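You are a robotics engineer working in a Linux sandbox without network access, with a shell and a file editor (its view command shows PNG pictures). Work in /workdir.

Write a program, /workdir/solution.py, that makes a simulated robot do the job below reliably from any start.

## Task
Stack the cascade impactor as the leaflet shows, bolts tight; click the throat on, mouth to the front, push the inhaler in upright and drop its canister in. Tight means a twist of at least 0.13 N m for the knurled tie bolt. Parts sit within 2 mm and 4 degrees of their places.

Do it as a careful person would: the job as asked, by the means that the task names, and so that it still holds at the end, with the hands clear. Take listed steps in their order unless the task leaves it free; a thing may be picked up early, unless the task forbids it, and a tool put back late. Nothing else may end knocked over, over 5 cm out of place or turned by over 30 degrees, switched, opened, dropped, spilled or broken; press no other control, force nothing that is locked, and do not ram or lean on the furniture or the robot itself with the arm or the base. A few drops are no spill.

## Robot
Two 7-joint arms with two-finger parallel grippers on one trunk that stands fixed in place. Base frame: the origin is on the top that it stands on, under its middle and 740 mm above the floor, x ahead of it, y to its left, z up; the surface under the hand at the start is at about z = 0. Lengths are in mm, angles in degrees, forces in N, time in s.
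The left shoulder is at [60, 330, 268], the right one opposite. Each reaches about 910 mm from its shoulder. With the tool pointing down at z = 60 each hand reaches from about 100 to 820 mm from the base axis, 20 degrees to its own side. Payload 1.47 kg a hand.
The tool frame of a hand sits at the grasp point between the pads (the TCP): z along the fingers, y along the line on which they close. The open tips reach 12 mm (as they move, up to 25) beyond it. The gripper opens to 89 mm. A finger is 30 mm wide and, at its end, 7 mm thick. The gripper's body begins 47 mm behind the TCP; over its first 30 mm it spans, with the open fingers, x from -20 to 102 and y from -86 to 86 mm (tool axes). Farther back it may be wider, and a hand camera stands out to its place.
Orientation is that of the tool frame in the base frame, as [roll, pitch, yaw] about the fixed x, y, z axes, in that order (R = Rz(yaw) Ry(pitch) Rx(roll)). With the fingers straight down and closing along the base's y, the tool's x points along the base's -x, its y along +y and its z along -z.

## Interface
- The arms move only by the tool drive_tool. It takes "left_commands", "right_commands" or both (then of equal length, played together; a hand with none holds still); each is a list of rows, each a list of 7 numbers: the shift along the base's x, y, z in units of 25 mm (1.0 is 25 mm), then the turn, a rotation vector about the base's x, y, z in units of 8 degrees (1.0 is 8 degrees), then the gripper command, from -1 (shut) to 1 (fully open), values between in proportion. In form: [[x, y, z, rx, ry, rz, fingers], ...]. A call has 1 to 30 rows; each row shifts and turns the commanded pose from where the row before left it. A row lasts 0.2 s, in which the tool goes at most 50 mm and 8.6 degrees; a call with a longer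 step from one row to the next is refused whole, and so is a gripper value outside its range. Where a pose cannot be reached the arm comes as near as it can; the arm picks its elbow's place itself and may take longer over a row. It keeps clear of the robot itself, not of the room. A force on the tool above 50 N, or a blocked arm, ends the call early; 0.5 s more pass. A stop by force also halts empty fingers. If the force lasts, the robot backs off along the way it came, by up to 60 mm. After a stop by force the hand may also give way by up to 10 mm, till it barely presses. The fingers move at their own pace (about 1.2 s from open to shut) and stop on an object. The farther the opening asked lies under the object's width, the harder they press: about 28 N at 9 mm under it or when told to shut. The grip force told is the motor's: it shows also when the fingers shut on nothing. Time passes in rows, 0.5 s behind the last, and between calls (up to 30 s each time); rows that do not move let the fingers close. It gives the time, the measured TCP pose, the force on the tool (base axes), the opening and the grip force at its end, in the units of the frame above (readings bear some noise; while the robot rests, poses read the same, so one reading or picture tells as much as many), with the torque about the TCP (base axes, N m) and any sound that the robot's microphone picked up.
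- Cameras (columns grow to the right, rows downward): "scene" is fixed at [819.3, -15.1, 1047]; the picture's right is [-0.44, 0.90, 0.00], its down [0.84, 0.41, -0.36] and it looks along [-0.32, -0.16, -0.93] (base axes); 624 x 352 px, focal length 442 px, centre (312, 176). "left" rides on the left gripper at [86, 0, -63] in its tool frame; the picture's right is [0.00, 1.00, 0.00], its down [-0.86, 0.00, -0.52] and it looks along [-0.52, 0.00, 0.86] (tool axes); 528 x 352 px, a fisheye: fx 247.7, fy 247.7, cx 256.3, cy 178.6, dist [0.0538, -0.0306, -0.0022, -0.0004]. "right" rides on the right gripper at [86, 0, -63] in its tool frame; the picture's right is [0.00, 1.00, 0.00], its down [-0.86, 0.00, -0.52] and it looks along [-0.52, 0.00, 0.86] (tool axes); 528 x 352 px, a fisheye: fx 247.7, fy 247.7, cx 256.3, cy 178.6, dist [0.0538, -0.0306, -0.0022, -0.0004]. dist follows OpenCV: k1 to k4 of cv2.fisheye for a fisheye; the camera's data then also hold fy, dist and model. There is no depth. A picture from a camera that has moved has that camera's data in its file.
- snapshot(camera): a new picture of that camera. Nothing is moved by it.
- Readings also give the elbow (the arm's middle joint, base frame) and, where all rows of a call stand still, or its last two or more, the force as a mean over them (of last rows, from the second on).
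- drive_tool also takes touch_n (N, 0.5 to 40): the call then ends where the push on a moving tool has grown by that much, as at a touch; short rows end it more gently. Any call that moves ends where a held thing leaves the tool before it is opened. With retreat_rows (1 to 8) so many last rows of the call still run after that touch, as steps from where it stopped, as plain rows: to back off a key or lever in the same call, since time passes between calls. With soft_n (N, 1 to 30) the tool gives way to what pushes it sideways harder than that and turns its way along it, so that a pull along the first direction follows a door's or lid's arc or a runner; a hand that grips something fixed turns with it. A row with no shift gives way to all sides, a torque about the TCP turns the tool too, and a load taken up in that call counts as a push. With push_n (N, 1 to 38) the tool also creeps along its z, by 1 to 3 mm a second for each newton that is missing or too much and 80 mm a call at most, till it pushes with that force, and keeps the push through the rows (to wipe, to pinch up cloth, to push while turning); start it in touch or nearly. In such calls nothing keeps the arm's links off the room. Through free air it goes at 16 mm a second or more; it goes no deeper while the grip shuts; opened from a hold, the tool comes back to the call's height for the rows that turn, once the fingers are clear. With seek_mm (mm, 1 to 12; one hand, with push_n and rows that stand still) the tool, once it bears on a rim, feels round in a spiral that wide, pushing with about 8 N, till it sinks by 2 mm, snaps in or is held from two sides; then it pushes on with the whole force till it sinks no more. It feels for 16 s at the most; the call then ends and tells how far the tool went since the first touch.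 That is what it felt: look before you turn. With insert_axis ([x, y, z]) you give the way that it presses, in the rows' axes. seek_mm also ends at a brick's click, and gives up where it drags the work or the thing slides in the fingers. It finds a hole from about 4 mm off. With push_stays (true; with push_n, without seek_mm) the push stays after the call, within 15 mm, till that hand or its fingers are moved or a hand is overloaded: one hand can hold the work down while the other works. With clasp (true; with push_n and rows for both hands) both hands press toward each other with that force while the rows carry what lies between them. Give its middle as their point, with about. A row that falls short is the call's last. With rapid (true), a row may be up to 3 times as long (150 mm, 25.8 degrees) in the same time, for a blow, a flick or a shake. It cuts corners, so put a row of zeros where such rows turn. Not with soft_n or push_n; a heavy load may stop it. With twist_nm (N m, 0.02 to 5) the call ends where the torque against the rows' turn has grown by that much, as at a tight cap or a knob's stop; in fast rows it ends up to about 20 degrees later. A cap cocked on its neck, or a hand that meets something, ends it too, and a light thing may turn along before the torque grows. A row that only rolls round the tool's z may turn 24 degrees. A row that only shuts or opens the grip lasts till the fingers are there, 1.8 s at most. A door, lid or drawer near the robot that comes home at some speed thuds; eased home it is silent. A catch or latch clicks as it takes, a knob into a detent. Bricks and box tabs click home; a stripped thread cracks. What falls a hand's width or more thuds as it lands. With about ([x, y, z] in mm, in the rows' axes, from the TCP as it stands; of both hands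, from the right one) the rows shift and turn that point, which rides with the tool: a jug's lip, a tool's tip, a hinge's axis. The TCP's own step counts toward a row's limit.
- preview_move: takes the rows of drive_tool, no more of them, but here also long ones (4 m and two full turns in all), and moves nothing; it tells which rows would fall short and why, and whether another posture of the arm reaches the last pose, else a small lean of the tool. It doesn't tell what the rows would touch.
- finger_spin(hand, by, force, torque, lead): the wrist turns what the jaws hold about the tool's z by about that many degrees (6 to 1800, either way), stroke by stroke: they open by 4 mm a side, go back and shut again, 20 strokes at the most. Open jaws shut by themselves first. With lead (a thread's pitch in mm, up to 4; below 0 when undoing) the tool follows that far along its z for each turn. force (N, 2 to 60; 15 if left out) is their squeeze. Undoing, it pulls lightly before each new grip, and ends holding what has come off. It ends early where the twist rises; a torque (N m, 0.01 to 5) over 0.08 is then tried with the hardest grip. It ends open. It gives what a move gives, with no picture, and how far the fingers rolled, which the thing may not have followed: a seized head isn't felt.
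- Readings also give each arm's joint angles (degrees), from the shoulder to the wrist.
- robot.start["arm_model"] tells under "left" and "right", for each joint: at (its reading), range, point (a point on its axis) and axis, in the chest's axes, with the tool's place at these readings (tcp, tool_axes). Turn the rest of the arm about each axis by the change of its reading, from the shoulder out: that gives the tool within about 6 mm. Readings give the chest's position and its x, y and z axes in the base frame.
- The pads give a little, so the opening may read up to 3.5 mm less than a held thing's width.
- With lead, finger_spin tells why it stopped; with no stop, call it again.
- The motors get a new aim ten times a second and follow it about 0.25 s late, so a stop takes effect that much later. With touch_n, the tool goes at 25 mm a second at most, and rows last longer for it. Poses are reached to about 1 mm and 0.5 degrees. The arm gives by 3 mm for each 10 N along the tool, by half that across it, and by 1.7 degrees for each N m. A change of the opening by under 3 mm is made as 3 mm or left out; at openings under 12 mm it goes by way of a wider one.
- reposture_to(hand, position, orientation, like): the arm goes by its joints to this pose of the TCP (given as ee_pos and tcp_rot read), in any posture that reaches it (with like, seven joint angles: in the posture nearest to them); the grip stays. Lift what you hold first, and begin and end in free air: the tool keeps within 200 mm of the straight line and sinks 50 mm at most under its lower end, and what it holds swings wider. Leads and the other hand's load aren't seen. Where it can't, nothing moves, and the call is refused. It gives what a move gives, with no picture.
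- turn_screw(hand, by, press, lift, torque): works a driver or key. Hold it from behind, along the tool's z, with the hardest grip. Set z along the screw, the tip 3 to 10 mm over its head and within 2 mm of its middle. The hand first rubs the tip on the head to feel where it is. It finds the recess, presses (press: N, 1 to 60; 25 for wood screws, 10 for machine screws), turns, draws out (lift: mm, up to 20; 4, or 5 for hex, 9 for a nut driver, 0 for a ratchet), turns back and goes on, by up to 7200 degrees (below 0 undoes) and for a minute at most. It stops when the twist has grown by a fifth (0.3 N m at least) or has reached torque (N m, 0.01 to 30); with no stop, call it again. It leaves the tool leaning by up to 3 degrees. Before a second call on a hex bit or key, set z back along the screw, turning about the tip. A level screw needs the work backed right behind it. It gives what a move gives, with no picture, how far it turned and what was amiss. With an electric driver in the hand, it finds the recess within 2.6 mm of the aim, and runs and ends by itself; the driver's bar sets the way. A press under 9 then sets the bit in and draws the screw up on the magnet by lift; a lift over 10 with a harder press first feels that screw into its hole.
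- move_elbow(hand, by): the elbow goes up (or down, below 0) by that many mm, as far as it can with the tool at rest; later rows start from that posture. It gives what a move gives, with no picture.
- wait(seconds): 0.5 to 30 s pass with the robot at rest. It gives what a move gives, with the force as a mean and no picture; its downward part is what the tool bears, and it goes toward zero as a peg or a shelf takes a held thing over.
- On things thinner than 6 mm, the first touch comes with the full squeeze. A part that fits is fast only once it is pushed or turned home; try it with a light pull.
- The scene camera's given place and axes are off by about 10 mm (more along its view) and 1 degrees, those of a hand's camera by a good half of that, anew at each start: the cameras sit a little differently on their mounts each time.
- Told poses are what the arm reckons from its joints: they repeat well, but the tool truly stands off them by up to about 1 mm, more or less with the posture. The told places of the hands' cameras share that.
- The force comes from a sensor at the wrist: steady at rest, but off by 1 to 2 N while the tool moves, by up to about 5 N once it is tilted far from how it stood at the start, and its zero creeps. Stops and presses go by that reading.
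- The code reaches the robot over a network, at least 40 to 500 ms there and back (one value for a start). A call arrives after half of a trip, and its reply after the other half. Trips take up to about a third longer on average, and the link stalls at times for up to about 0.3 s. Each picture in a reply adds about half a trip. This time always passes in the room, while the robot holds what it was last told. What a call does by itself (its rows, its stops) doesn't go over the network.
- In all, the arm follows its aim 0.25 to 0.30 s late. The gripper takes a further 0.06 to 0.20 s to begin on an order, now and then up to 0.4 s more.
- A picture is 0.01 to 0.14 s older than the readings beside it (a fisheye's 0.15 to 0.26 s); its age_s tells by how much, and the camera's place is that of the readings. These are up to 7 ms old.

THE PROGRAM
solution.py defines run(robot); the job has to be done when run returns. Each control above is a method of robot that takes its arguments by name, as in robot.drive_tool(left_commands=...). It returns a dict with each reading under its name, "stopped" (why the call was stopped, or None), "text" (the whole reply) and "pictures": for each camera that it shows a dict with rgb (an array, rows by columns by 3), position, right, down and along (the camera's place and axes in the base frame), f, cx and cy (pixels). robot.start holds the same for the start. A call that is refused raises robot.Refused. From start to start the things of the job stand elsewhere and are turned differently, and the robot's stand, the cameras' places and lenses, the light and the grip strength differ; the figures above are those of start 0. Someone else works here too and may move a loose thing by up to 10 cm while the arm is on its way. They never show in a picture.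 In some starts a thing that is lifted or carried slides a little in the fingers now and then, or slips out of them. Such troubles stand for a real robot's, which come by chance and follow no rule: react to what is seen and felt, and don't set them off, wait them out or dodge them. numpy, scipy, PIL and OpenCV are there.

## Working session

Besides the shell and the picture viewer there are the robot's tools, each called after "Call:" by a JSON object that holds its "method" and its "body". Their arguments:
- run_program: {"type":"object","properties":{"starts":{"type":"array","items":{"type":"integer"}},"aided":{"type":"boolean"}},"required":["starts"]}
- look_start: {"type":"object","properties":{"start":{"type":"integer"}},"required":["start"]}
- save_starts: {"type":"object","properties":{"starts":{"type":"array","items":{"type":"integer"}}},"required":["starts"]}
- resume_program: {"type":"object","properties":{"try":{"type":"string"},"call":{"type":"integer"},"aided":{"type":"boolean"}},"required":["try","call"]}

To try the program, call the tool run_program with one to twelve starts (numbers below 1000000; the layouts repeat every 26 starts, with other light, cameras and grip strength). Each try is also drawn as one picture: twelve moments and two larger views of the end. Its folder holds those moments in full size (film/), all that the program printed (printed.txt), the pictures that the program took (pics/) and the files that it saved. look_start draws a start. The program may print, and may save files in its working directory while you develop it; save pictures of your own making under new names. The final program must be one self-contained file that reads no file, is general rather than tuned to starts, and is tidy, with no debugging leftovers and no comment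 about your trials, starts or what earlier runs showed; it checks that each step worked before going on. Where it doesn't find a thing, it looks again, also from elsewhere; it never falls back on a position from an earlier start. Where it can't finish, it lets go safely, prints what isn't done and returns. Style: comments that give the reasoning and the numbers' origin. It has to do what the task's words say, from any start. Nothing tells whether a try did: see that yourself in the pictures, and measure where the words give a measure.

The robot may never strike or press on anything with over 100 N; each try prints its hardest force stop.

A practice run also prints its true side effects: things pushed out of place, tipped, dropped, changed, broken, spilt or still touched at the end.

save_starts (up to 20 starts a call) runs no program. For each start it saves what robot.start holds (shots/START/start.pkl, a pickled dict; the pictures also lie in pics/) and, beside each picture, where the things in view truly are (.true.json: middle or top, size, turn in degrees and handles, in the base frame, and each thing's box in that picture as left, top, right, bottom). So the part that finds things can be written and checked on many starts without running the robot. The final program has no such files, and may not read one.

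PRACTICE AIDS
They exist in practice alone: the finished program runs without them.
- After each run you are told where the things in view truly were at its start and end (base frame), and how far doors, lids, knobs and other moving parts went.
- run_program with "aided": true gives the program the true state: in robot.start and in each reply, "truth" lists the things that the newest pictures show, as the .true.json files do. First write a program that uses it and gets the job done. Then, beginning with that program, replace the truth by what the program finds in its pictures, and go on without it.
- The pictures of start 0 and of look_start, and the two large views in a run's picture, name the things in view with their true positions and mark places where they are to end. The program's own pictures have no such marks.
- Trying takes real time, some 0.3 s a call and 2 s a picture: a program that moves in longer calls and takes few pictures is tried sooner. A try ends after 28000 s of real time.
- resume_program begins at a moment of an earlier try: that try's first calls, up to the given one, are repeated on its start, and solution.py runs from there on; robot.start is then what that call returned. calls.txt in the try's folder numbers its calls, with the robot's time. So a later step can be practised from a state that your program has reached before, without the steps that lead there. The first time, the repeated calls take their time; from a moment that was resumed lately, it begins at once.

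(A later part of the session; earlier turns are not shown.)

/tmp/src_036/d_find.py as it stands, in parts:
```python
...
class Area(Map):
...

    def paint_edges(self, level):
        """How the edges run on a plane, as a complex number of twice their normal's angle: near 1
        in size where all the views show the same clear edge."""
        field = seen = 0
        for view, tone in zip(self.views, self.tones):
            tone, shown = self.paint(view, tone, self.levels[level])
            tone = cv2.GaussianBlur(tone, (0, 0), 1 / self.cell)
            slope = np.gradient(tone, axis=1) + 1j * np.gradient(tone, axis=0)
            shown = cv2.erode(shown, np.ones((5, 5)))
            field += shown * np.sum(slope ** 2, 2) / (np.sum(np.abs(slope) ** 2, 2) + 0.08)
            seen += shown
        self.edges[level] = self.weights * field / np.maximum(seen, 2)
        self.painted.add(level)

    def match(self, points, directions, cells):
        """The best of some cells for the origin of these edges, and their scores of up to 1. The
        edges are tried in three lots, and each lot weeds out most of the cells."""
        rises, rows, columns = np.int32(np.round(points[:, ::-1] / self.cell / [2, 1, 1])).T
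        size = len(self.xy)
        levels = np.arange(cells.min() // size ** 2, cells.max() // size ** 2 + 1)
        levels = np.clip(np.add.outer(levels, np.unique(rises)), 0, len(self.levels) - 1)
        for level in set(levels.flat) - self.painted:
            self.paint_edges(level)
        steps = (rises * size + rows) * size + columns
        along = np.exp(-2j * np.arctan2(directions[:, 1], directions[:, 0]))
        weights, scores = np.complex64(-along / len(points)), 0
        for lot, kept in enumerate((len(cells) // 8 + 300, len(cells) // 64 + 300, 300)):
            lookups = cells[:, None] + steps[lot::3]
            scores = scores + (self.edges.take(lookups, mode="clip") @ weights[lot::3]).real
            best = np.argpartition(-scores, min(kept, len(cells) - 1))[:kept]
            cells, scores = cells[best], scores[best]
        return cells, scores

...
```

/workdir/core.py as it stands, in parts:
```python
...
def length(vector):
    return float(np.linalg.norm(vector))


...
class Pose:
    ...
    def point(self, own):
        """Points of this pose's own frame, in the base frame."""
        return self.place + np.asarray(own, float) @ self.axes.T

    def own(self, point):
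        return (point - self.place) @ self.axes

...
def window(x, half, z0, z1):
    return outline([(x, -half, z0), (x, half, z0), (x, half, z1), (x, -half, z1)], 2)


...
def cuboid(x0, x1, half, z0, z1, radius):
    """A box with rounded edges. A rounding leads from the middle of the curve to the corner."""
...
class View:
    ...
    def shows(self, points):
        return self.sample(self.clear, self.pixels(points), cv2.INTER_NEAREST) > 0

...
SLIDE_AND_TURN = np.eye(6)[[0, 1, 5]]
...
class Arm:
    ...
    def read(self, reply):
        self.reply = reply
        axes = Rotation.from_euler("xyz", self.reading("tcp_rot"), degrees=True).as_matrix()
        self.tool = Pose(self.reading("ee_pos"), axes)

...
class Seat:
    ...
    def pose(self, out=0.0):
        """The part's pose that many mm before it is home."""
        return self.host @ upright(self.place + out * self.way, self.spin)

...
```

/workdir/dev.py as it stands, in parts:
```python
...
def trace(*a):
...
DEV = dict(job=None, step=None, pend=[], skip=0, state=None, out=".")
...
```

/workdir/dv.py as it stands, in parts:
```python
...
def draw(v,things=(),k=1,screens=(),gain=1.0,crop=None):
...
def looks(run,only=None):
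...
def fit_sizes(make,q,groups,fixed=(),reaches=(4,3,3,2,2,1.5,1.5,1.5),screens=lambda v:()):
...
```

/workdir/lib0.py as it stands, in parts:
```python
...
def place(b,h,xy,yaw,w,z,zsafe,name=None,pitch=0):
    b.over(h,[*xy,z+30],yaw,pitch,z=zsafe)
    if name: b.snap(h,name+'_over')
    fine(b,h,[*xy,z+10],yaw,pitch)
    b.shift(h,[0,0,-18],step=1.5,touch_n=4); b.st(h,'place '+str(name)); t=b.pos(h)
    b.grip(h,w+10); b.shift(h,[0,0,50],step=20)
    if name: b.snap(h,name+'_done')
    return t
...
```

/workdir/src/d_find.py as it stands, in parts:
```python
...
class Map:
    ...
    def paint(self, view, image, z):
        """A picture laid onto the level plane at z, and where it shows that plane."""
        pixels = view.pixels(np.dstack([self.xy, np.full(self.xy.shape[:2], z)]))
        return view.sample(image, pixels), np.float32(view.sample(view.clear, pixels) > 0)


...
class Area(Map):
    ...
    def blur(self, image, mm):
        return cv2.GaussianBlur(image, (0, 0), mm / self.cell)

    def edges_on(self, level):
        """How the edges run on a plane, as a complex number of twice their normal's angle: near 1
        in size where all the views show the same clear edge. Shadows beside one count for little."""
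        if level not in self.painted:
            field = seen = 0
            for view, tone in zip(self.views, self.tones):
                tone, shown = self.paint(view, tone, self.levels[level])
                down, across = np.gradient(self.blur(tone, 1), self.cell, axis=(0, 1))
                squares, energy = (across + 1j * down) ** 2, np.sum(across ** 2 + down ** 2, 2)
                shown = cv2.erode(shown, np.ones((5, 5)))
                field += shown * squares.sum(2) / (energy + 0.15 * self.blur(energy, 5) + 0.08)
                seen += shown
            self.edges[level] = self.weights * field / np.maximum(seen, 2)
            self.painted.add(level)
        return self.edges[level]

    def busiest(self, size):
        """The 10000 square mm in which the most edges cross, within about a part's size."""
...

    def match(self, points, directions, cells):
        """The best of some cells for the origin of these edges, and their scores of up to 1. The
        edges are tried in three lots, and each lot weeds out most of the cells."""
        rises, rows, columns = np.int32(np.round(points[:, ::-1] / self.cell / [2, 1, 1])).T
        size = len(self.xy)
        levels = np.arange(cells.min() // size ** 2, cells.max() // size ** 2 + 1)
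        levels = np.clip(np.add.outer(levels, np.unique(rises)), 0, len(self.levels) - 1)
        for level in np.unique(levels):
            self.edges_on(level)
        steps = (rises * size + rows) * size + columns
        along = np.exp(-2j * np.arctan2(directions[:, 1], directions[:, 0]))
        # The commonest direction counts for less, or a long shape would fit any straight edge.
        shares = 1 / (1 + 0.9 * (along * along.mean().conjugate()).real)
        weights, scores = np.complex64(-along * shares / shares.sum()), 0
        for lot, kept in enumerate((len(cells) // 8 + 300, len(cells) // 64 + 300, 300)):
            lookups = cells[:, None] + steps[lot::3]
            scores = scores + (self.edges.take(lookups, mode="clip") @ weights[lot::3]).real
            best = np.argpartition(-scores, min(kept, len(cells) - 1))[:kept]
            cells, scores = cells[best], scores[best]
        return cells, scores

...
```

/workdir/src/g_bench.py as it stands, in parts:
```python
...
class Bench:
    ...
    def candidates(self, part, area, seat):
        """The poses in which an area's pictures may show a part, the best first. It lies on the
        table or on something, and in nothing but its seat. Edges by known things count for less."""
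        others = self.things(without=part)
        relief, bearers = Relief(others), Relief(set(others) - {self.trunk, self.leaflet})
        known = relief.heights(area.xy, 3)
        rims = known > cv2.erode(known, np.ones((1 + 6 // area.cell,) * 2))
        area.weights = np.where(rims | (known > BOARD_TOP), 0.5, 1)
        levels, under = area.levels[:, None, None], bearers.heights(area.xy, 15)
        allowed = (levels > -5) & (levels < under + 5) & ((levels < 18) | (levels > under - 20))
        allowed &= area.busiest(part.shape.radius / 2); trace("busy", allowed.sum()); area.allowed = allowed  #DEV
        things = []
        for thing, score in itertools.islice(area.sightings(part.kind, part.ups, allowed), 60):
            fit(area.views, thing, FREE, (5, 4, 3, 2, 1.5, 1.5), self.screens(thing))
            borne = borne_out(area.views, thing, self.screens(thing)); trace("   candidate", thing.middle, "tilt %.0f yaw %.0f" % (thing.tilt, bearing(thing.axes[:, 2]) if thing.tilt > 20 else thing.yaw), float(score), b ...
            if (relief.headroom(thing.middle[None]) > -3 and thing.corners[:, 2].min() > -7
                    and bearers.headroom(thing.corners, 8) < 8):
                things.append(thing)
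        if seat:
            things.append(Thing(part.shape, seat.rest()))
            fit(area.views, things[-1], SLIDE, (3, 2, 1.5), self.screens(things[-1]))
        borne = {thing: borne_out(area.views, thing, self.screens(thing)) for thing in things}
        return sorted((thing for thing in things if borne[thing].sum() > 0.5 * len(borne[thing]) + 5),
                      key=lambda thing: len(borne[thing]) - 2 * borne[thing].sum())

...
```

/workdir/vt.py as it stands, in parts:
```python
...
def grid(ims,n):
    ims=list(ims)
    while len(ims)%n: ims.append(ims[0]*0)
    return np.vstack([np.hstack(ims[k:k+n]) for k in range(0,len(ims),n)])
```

View /workdir/v/a.png

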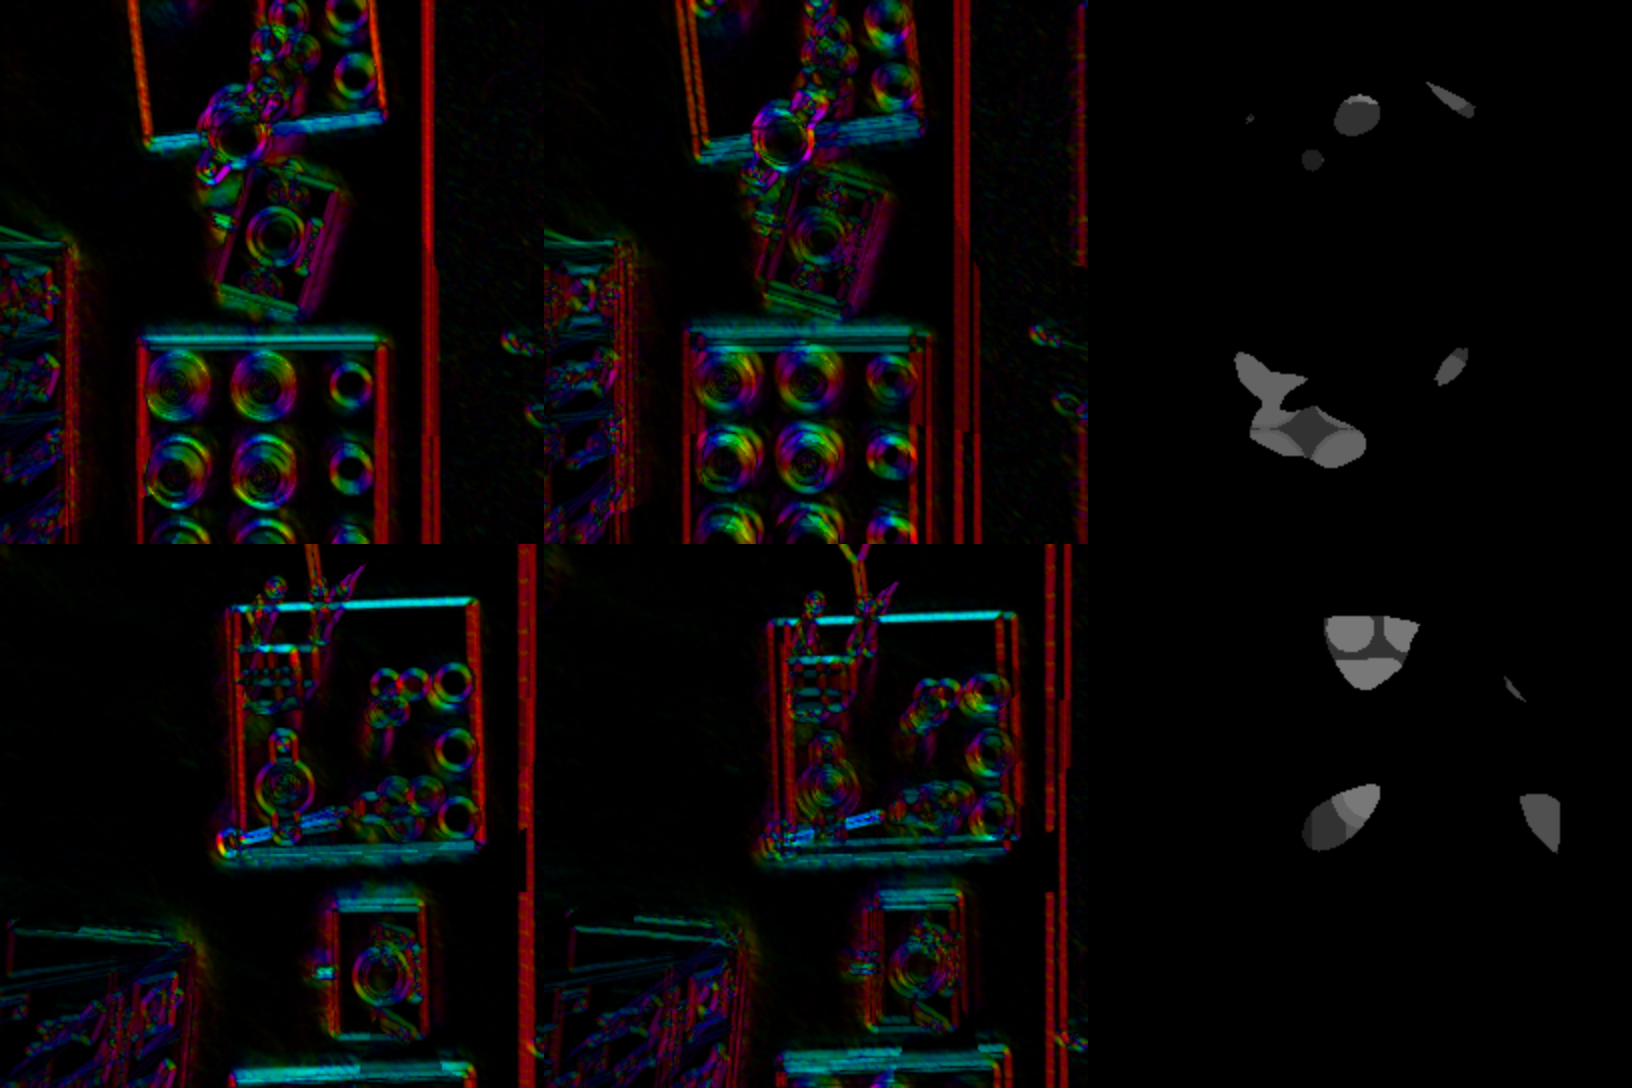

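```bash
cd /workdir; python3 - <<'E'
def sub(f,a,b):
    s=open('src/'+f).read(); assert s.count(a)==1,(f,a,s.count(a)); open('src/'+f,'w').write(s.replace(a,b))
s=open('src/d_find.py').read(); a=s.index('    def edges_on'); b=s.index('    def match(self')
open('src/d_find.py','w').write(s[:a]+'''    def paint_edges(self, level):
        """How the edges run on a plane, as a complex number of twice their normal's angle: near 1
        in size where all the views show the same clear edge. Shadows beside one count less."""
        field = seen = 0
        for view, tone in zip(self.views, self.tones):
            tone, shown = self.paint(view, tone, self.levels[level])
            down, across = np.gradient(self.blur(tone, 1), self.cell, axis=(0, 1))
            squares, energy = (across + 1j * down) ** 2, np.sum(across ** 2 + down ** 2, axis=2)
            shown = cv2.erode(shown, np.ones((5, 5)))
            field += shown * squares.sum(axis=2) / (energy + 0.15 * self.blur(energy, 5) + 0.08)
            seen += shown
        self.edges[level] = self.weights * field / np.maximum(seen, 2)
        self.painted.add(level)

'''+s[b:])
sub('d_find.py','''        for level in np.unique(levels):
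            self.edges_on(level)
''','''        for level in set(levels.flat) - self.painted:
            self.paint_edges(level)
''')
sub('g_bench.py','''        allowed &= area.busiest(part.shape.radius / 2); trace("busy", allowed.sum()); area.allowed = allowed  #DEV
''','')
sub('g_bench.py','''(levels < under + 5) & ((levels < 18) | (levels > under - 20))''','''(levels < under + 5) & ((levels < 14) | (levels > under - 14))''')
E
./build.sh; export OMP_NUM_THREADS=1 OPENBLAS_NUM_THREADS=1; (O=v/c.png timeout 570 python3 t47.py 1,3,4,6,7,11 > /tmp/o1 2>&1 &  O=v/b.png timeout 570 python3 t47.py 8,9,5 > /tmp/o2 2>&1; wait); cut -c1-100 /tmp/o1 /tmp/o2
```

```text
1 036_start107 cone (68, 70, 72) off 139 z 265 time 91
     OK  [507.68  -4.23  23.42] 157 99 -43 519 571 True
     OK  [507.68  -4.22  23.43] 157 99 -43 518 571 True
     OK  [507.69  -4.24  23.42] 157 99 -43 516 570 True
     OK  [507.68  -4.22  23.41] 157 99 -43 515 570 True
3 036_start107 canister (219, 221, 224) off 33 z 265 time 9
     OK  [597.85  30.88  19.06] 95 136 -44 187 207 False
     OK  [597.84  30.88  19.07] 95 136 -44 186 207 False
     OK  [597.25  31.35  19.9 ] 82 -45 -225 188 217 True
     OK  [597.07  31.58  19.41] 85 -45 -225 178 209 True
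4 036_start109 inhaler (233, 235, 237) off 66 z 265 time 109
     OK  [621.07   5.78  23.32] 65 78 -169 336 376 True
     OK  [621.05   5.77  23.25] 65 78 -168 336 376 True
     OK  [621.07   5.79  23.33] 65 78 -169 335 376 True
     OK  [621.07   5.77  23.34] 65 78 -169 333 376 True
6 036_start109 bolt (49, 51, 53) off 102 z 265 time 19
     OK  [444.11  32.94  26.96] 106 -165 15 347 361 True
     OK  [444.12  32.94  26.99] 106 -165 15 345 361 True
     OK  [444.14  32.94  27.01] 106 -165 15 345 361 True
     OK  [440.87  28.88  42.19] 121 -169 11 274 359 True
7 036_start109 bolt (78, 80, 82) off 16 z 265 time 18
     OK  [444.24  32.6   26.96] 105 -165 15 342 358 True
     OK  [444.29  32.6   26.95] 105 -165 15 341 358 True
     OK  [444.04  32.54  27.29] 106 -165 14 340 359 True
     OK  [444.67  31.89  24.96] 102 -167 13 291 358 True
11 036_start107 canister (227, 229, 231) off 1 z 108 time 7
     OK  [597.65  30.46  18.69] 91 135 -45 161 205 False
     OK  [596.6   31.47  18.62] 89 -45 -225 160 206 True
     OK  [597.01  31.14  18.91] 90 -45 -225 160 206 True
     OK  [596.21  31.14  17.5 ] 84 -43 -223 157 206 True
8 036_start108 throat (50, 52, 55) off 110 z 265 time 136
     OK  [420.78 -56.08  27.79] 92 93 -87 480 641 True
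     OK  [420.77 -56.06  27.76] 92 93 -87 475 641 True
     OK  [420.79 -56.07  27.86] 92 93 -87 474 641 True
     OK  [420.79 -56.07  27.82] 92 93 -87 472 641 True
9 036_start111 throat (133, 135, 138) off 9 z 265 time 135
     OK  [513.2   20.04  22.85] 17 68 66 474 543 True
     OK  [513.21  20.04  22.82] 17 68 66 470 543 True
     OK  [513.51  19.91  22.94] 17 71 66 437 506 True
     OK  [513.25  20.21  22.66] 16 68 67 434 500 True
5 036_start109 inhaler (246, 248, 251) off 154 z 265 time 121
     OK  [620.34   6.13  23.67] 65 78 -168 334 382 True
     OK  [620.33   6.11  23.69] 65 78 -167 334 382 True
     OK  [620.34   6.13  23.7 ] 65 78 -167 333 382 True
     OK  [620.33   6.09  23.7 ] 65 78 -167 333 382 True
```

```bash
cd /workdir; export OMP_NUM_THREADS=1 OPENBLAS_NUM_THREADS=1; (python3 t29.py 030_start101 030_start102 030_start103 030_start104 031_start105 > /tmp/o1 2>&1 & python3 t29.py 036_start107 036_start108 036_start109 036_start111 024_start11 024_start6 > /tmp/o2 2>&1; wait); cat /tmp/o1 /tmp/o2 | grep -v leaflet | cut -c1-200
```

```text
Traceback (most recent call last):
  File "/workdir/t29.py", line 9, in <module>
    J=job_of(run); st=load_log(f'runs/{run}/states.pkl')[1][3]; set_state(J,st)
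                      ~~~~~~~~~~~~~~~~~~~~~~~~~~~~~~~~~~^^^
IndexError: list index out of range
0.77/0.88 0.79/0.87 0.78/0.84 0.79/0.86 0.79/0.87 0.84/0.88 0.66/0.87 0.75/0.92 0.72/0.94 0.77/0.95 0.67/0.96 0.93/0.94 0.95/0.91 0.85/0.76 0.85/0.81 0.84/0.77 0.83/0.82 0.83/0.85 9.0
[0.   0.   0.01 0.   0.   0.   0.01 0.06 0.01 0.   0.   0.   0.   0.01 0.   0.   0.01 0.  ]
[0 0] plan filter left toll 0 take 9 goal 0 total 9 lean 0 0 roll -1 -35 36 [ 545.11 -105.36   20.  ] tilt 0 0
[0 0] plan purple stage right toll 1 take 10 goal 0 total 10 lean -6 -6 roll -1 19 53.50 [ 545.11 -105.36   20.  ] tilt 0 0
0.4944112300872803
MISSING canister
0.78/0.89 0.82/0.87 0.81/0.82 0.80/0.82 0.79/0.87 0.84/0.86 0.63/0.74 0.72/0.79 0.67/0.80 0.71/0.79 0.65/0.87 0.94/0.83 0.85/0.66 0.85/0.77 0.83/0.65 0.83/0.80 0.83/0.77 10.0
[0.   0.   0.   0.   0.05 0.   0.   0.25 0.   0.   0.01 0.   0.17 0.   0.   0.03 0.   0.  ]
0.79/0.87 0.77/0.91 0.78/0.89 0.78/0.93 0.79/0.94 0.83/0.92 0.71/0.84 0.77/0.94 0.73/0.95 0.77/0.97 0.58/0.97 0.92/0.88 0.95/0.87 0.85/0.80 0.84/0.78 0.83/0.84 0.82/0.85 0.81/0.82 8.8
[0.01 0.01 0.02 0.   0.   0.   0.   0.08 0.01 0.   0.01 0.   0.   0.   0.01 0.   0.01 0.  ]
MISSING canister
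0.79/0.88 0.79/0.84 0.81/0.88 0.81/0.87 0.84/0.89 0.84/0.92 0.70/0.72 0.75/0.92 0.68/0.90 0.74/0.92 0.60/0.88 0.95/0.90 0.83/0.75 0.82/0.88 0.82/0.71 0.81/0.82 0.79/0.77 8.9
[0.   0.01 0.   0.   0.   0.   0.   0.08 0.01 0.01 0.   0.   0.   0.   0.   0.   0.   0.  ]
MISSING canister
0.79/0.87 0.78/0.86 0.79/0.88 0.78/0.88 0.79/0.86 0.84/0.88 0.76/0.82 0.81/0.91 0.69/0.90 0.67/0.91 0.38/0.93 0.94/0.78 0.85/0.71 0.84/0.76 0.84/0.75 0.81/0.78 0.77/0.78 9.9
[0.05 0.06 0.03 0.09 0.05 0.   0.01 0.43 0.01 0.   0.02 0.   0.12 0.03 0.13 0.05 0.12 0.08]
MISSING canister
0.79/0.91 0.78/0.93 0.80/0.91 0.80/0.91 0.81/0.90 0.84/0.96 0.75/0.84 0.78/0.92 0.68/0.91 0.77/0.89 0.69/0.89 0.94/0.84 0.85/0.82 0.84/0.86 0.84/0.75 0.82/0.80 0.80/0.78 11.9
[0.07 0.03 0.09 0.11 0.1  0.03 0.24 0.59 0.17 0.04 0.43 0.   0.3  0.16 0.22 0.08 0.37 0.36]
```

```bash
cd /workdir; cat > t51.py <<'E'
exec(open('dv.py').read())
G=[];ims=[]
for run in ('033_start101','036_start108','036_start111','035_start108','031_start105','031_start103'):
    for n,v in looks(run).items():
        p=v.pose['throat']
        if not p.place.any() or v.step=='find the parts': continue
        e=p.own(v.eye)-[36,0,36]
        if length(e)<220 and e[0]>0.25*length(e) and v.shows(p.point([[36,0,36]])).all() and p.tilt<1:
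            print(run,n,v.step,e); G.append(([v],p,SLIDE_AND_TURN))
G=G[:8]
def make(q): return cuboid(-14.9, 17.3, 15, 17, 52.2, 1.7)+ cuboid(17.3, 36.1, 16.2, 21.9, 49.8, 3.8)+window(36.1,*q)
q,T=fit_sizes(make,[11,28,43.8],G,reaches=(3,2,2,1.5,1.5))
for (vs,_,_),t in zip(G,T): ims.append(draw(vs[0],[t],4,crop=(t.point([30,0,36]),400,400)))
cv2.imwrite('v/a.png',vt.grid(ims,4))
E
python3 t51.py
```

```text
Traceback (most recent call last):
  File "/workdir/t51.py", line 4, in <module>
    for n,v in looks(run).items():
               ~~~~~^^^^^
  File "<string>", line 37, in looks
  File "<string>", line 32, in load_log
FileNotFoundError: [Errno 2] No such file or directory: '/workdir/runs/033_start101/looks.pkl'
```

View /workdir/v/a.png

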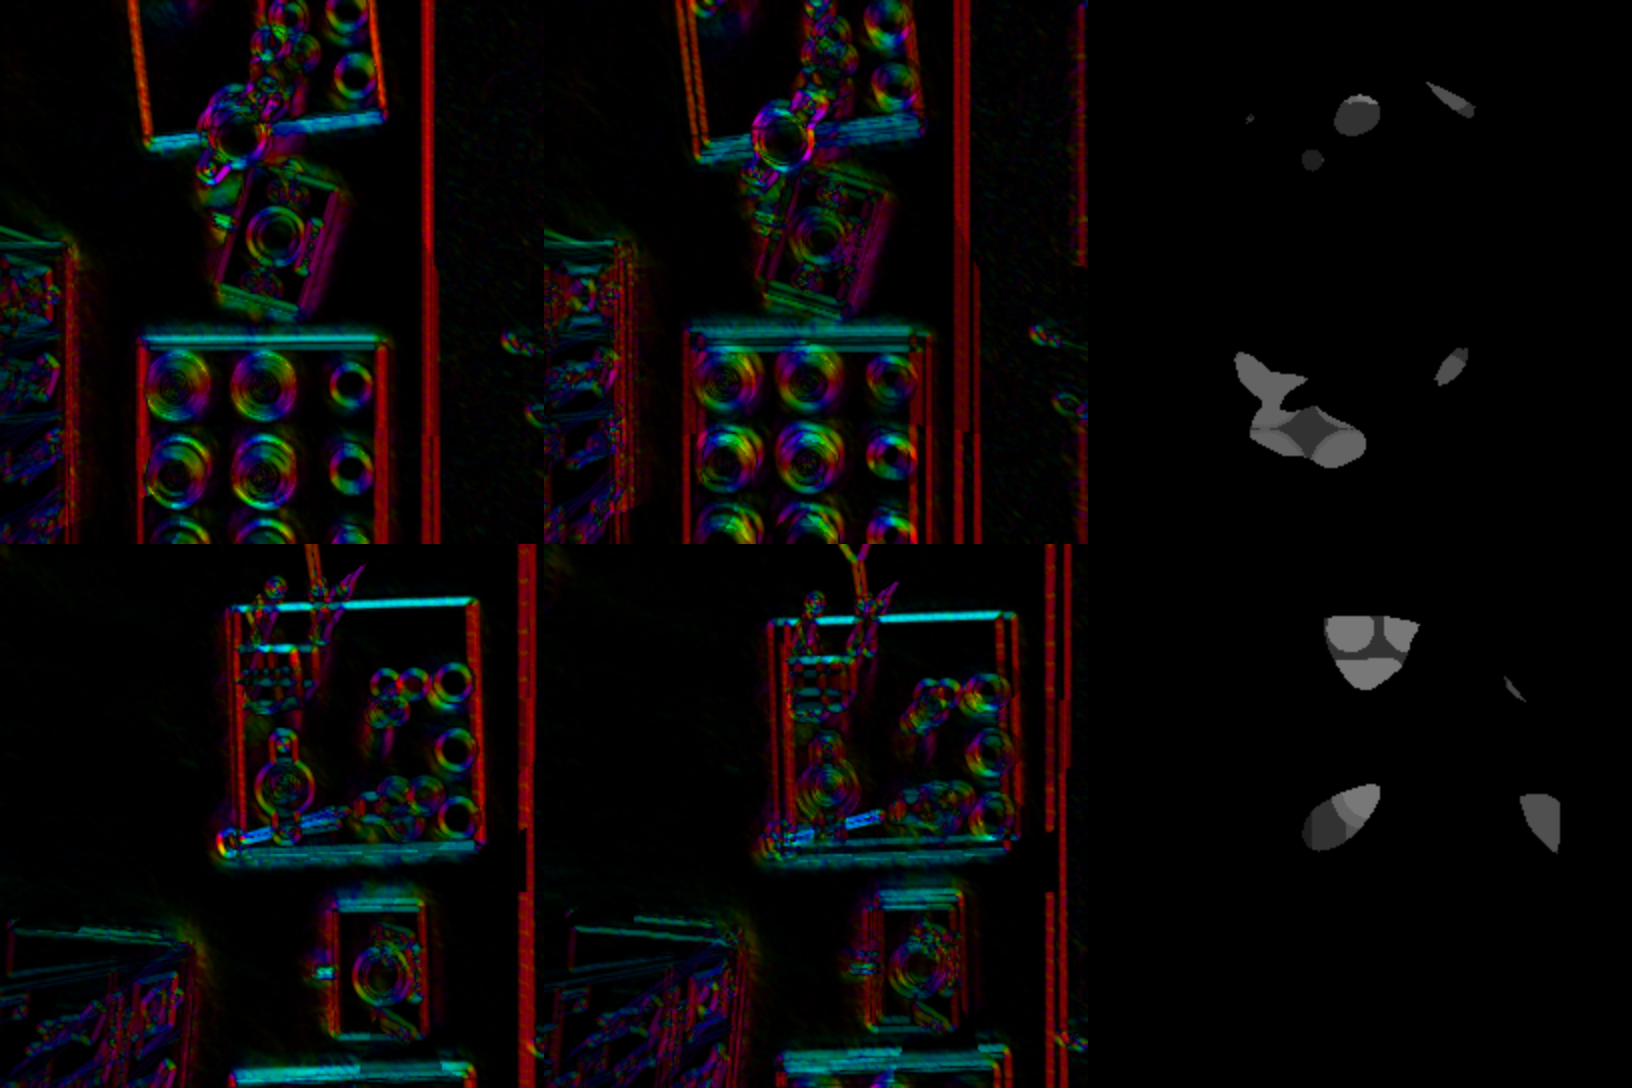

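```bash
cd /workdir; ls runs/033_start101 runs/032_start101; sed -i "s/'033_start101',/'032_start101','031_start101','029_start0',/" t51.py; python3 t51.py
```

```text
runs/032_start101:
calls.txt
film
film.png
log.pkl
pics
printed.txt
solution.py
trace.txt

runs/033_start101:
calls.txt
film
film.png
log.pkl
pics
printed.txt
solution.py
trace.txtTraceback (most recent call last):
  File "/workdir/t51.py", line 4, in <module>
    for n,v in looks(run).items():
               ~~~~~^^^^^
  File "<string>", line 37, in looks
  File "<string>", line 32, in load_log
FileNotFoundError: [Errno 2] No such file or directory: '/workdir/runs/032_start101/looks.pkl'
```

```bash
cd /workdir; ls runs/*/looks.pkl | tail -22 | xargs wc -c; sed -i "s/'032_start101',//" t51.py; python3 t51.py
```

```text
   48797 runs/027_start0/looks.pkl
   71468 runs/029_start0/looks.pkl
  115122 runs/030_start101/looks.pkl
  115122 runs/030_start102/looks.pkl
  115122 runs/030_start103/looks.pkl
  115122 runs/030_start104/looks.pkl
  480123 runs/031_start101/looks.pkl
  350151 runs/031_start102/looks.pkl
  487515 runs/031_start103/looks.pkl
  339045 runs/031_start105/looks.pkl
  245526 runs/034_start107/looks.pkl
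  245673 runs/034_start108/looks.pkl
  709847 runs/034_start109/looks.pkl
  160484 runs/034_start111/looks.pkl
  898606 runs/035_start107/looks.pkl
  305965 runs/035_start108/looks.pkl
 1504885 runs/035_start109/looks.pkl
  379958 runs/035_start111/looks.pkl
 1309546 runs/036_start107/looks.pkl
  233237 runs/036_start108/looks.pkl
 1359558 runs/036_start109/looks.pkl
  512198 runs/036_start111/looks.pkl
10103070 total
031_start101 349 put the bolts in [ 90.46  44.94 182.96]
031_start101 369 put the bolts in [ 51.03  37.16 187.31]
031_start101 374 put the bolts in [ 49.47  36.43 162.96]
031_start101 848 click the throat on [ 53.42   4.59 132.15]
031_start101 850 click the throat on [ 55.45   5.98 119.93]
031_start101 856 click the throat on [53.94  5.14 80.52]
031_start101 860 click the throat on [53.76  5.27 80.52]
031_start101 870 click the throat on [ 51.12   6.02 117.98]
031_start101 912 drop the canister in [ 62.73 -19.44 208.12]
029_start0 632 drop the canister in [ 59.24 -21.39 210.69]
029_start0 639 drop the canister in [ 61.89 -18.51 199.48]
029_start0 641 drop the canister in [ 68.24 -18.23 199.92]
029_start0 643 drop the canister in [ 69.02 -19.67 187.04]
029_start0 648 drop the canister in [ 68.8  -19.1  162.36]
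029_start0 665 drop the canister in [ 61.22 -18.32 210.5 ]
036_start111 39 drop canister [166.15 -52.67 131.37]
036_start111 41 drop canister [165.46 -51.47 119.76]
036_start111 47 drop canister [164.04 -52.48  94.96]
036_start111 109 drop canister [139.74  34.71 117.94]
036_start111 116 drop canister [140.09  33.69 137.74]
035_start108 41 tumble [ 157.62 -131.96   71.4 ]
031_start103 371 put the bolts in [ 80.21  45.41 192.54]
031_start103 376 put the bolts in [ 81.13  43.89 167.6 ]
031_start103 1036 click the throat on [ 39.26   1.72 120.39]
031_start103 1038 click the throat on [ 39.29   2.46 106.94]
031_start103 1042 click the throat on [41.09  0.35 68.09]
031_start103 1046 click the throat on [41.26  0.18 68.09]
031_start103 1056 click the throat on [ 40.48   1.57 106.23]
[10.59 24.96 43.56] 0.3
[349] [ 0.04 -0.53  0.  ] -0.1 [0.96]
[369] [0.41 0.01 0.  ] -0.1 [0.92]
[374] [ 0.15 -0.33  0.  ] -0.1 [0.88]
[848] [-0.  0.  0.] -0.0 [0.92]
[850] [-0.18 -0.01  0.  ] 0.1 [0.91]
[856] [ 0.09 -0.62  0.  ] 1.0 [1.]
[860] [ 0.08 -0.3   0.  ] 0.6 [0.91]
[870] [-0.01 -0.02  0.  ] 0.2 [0.93]
```

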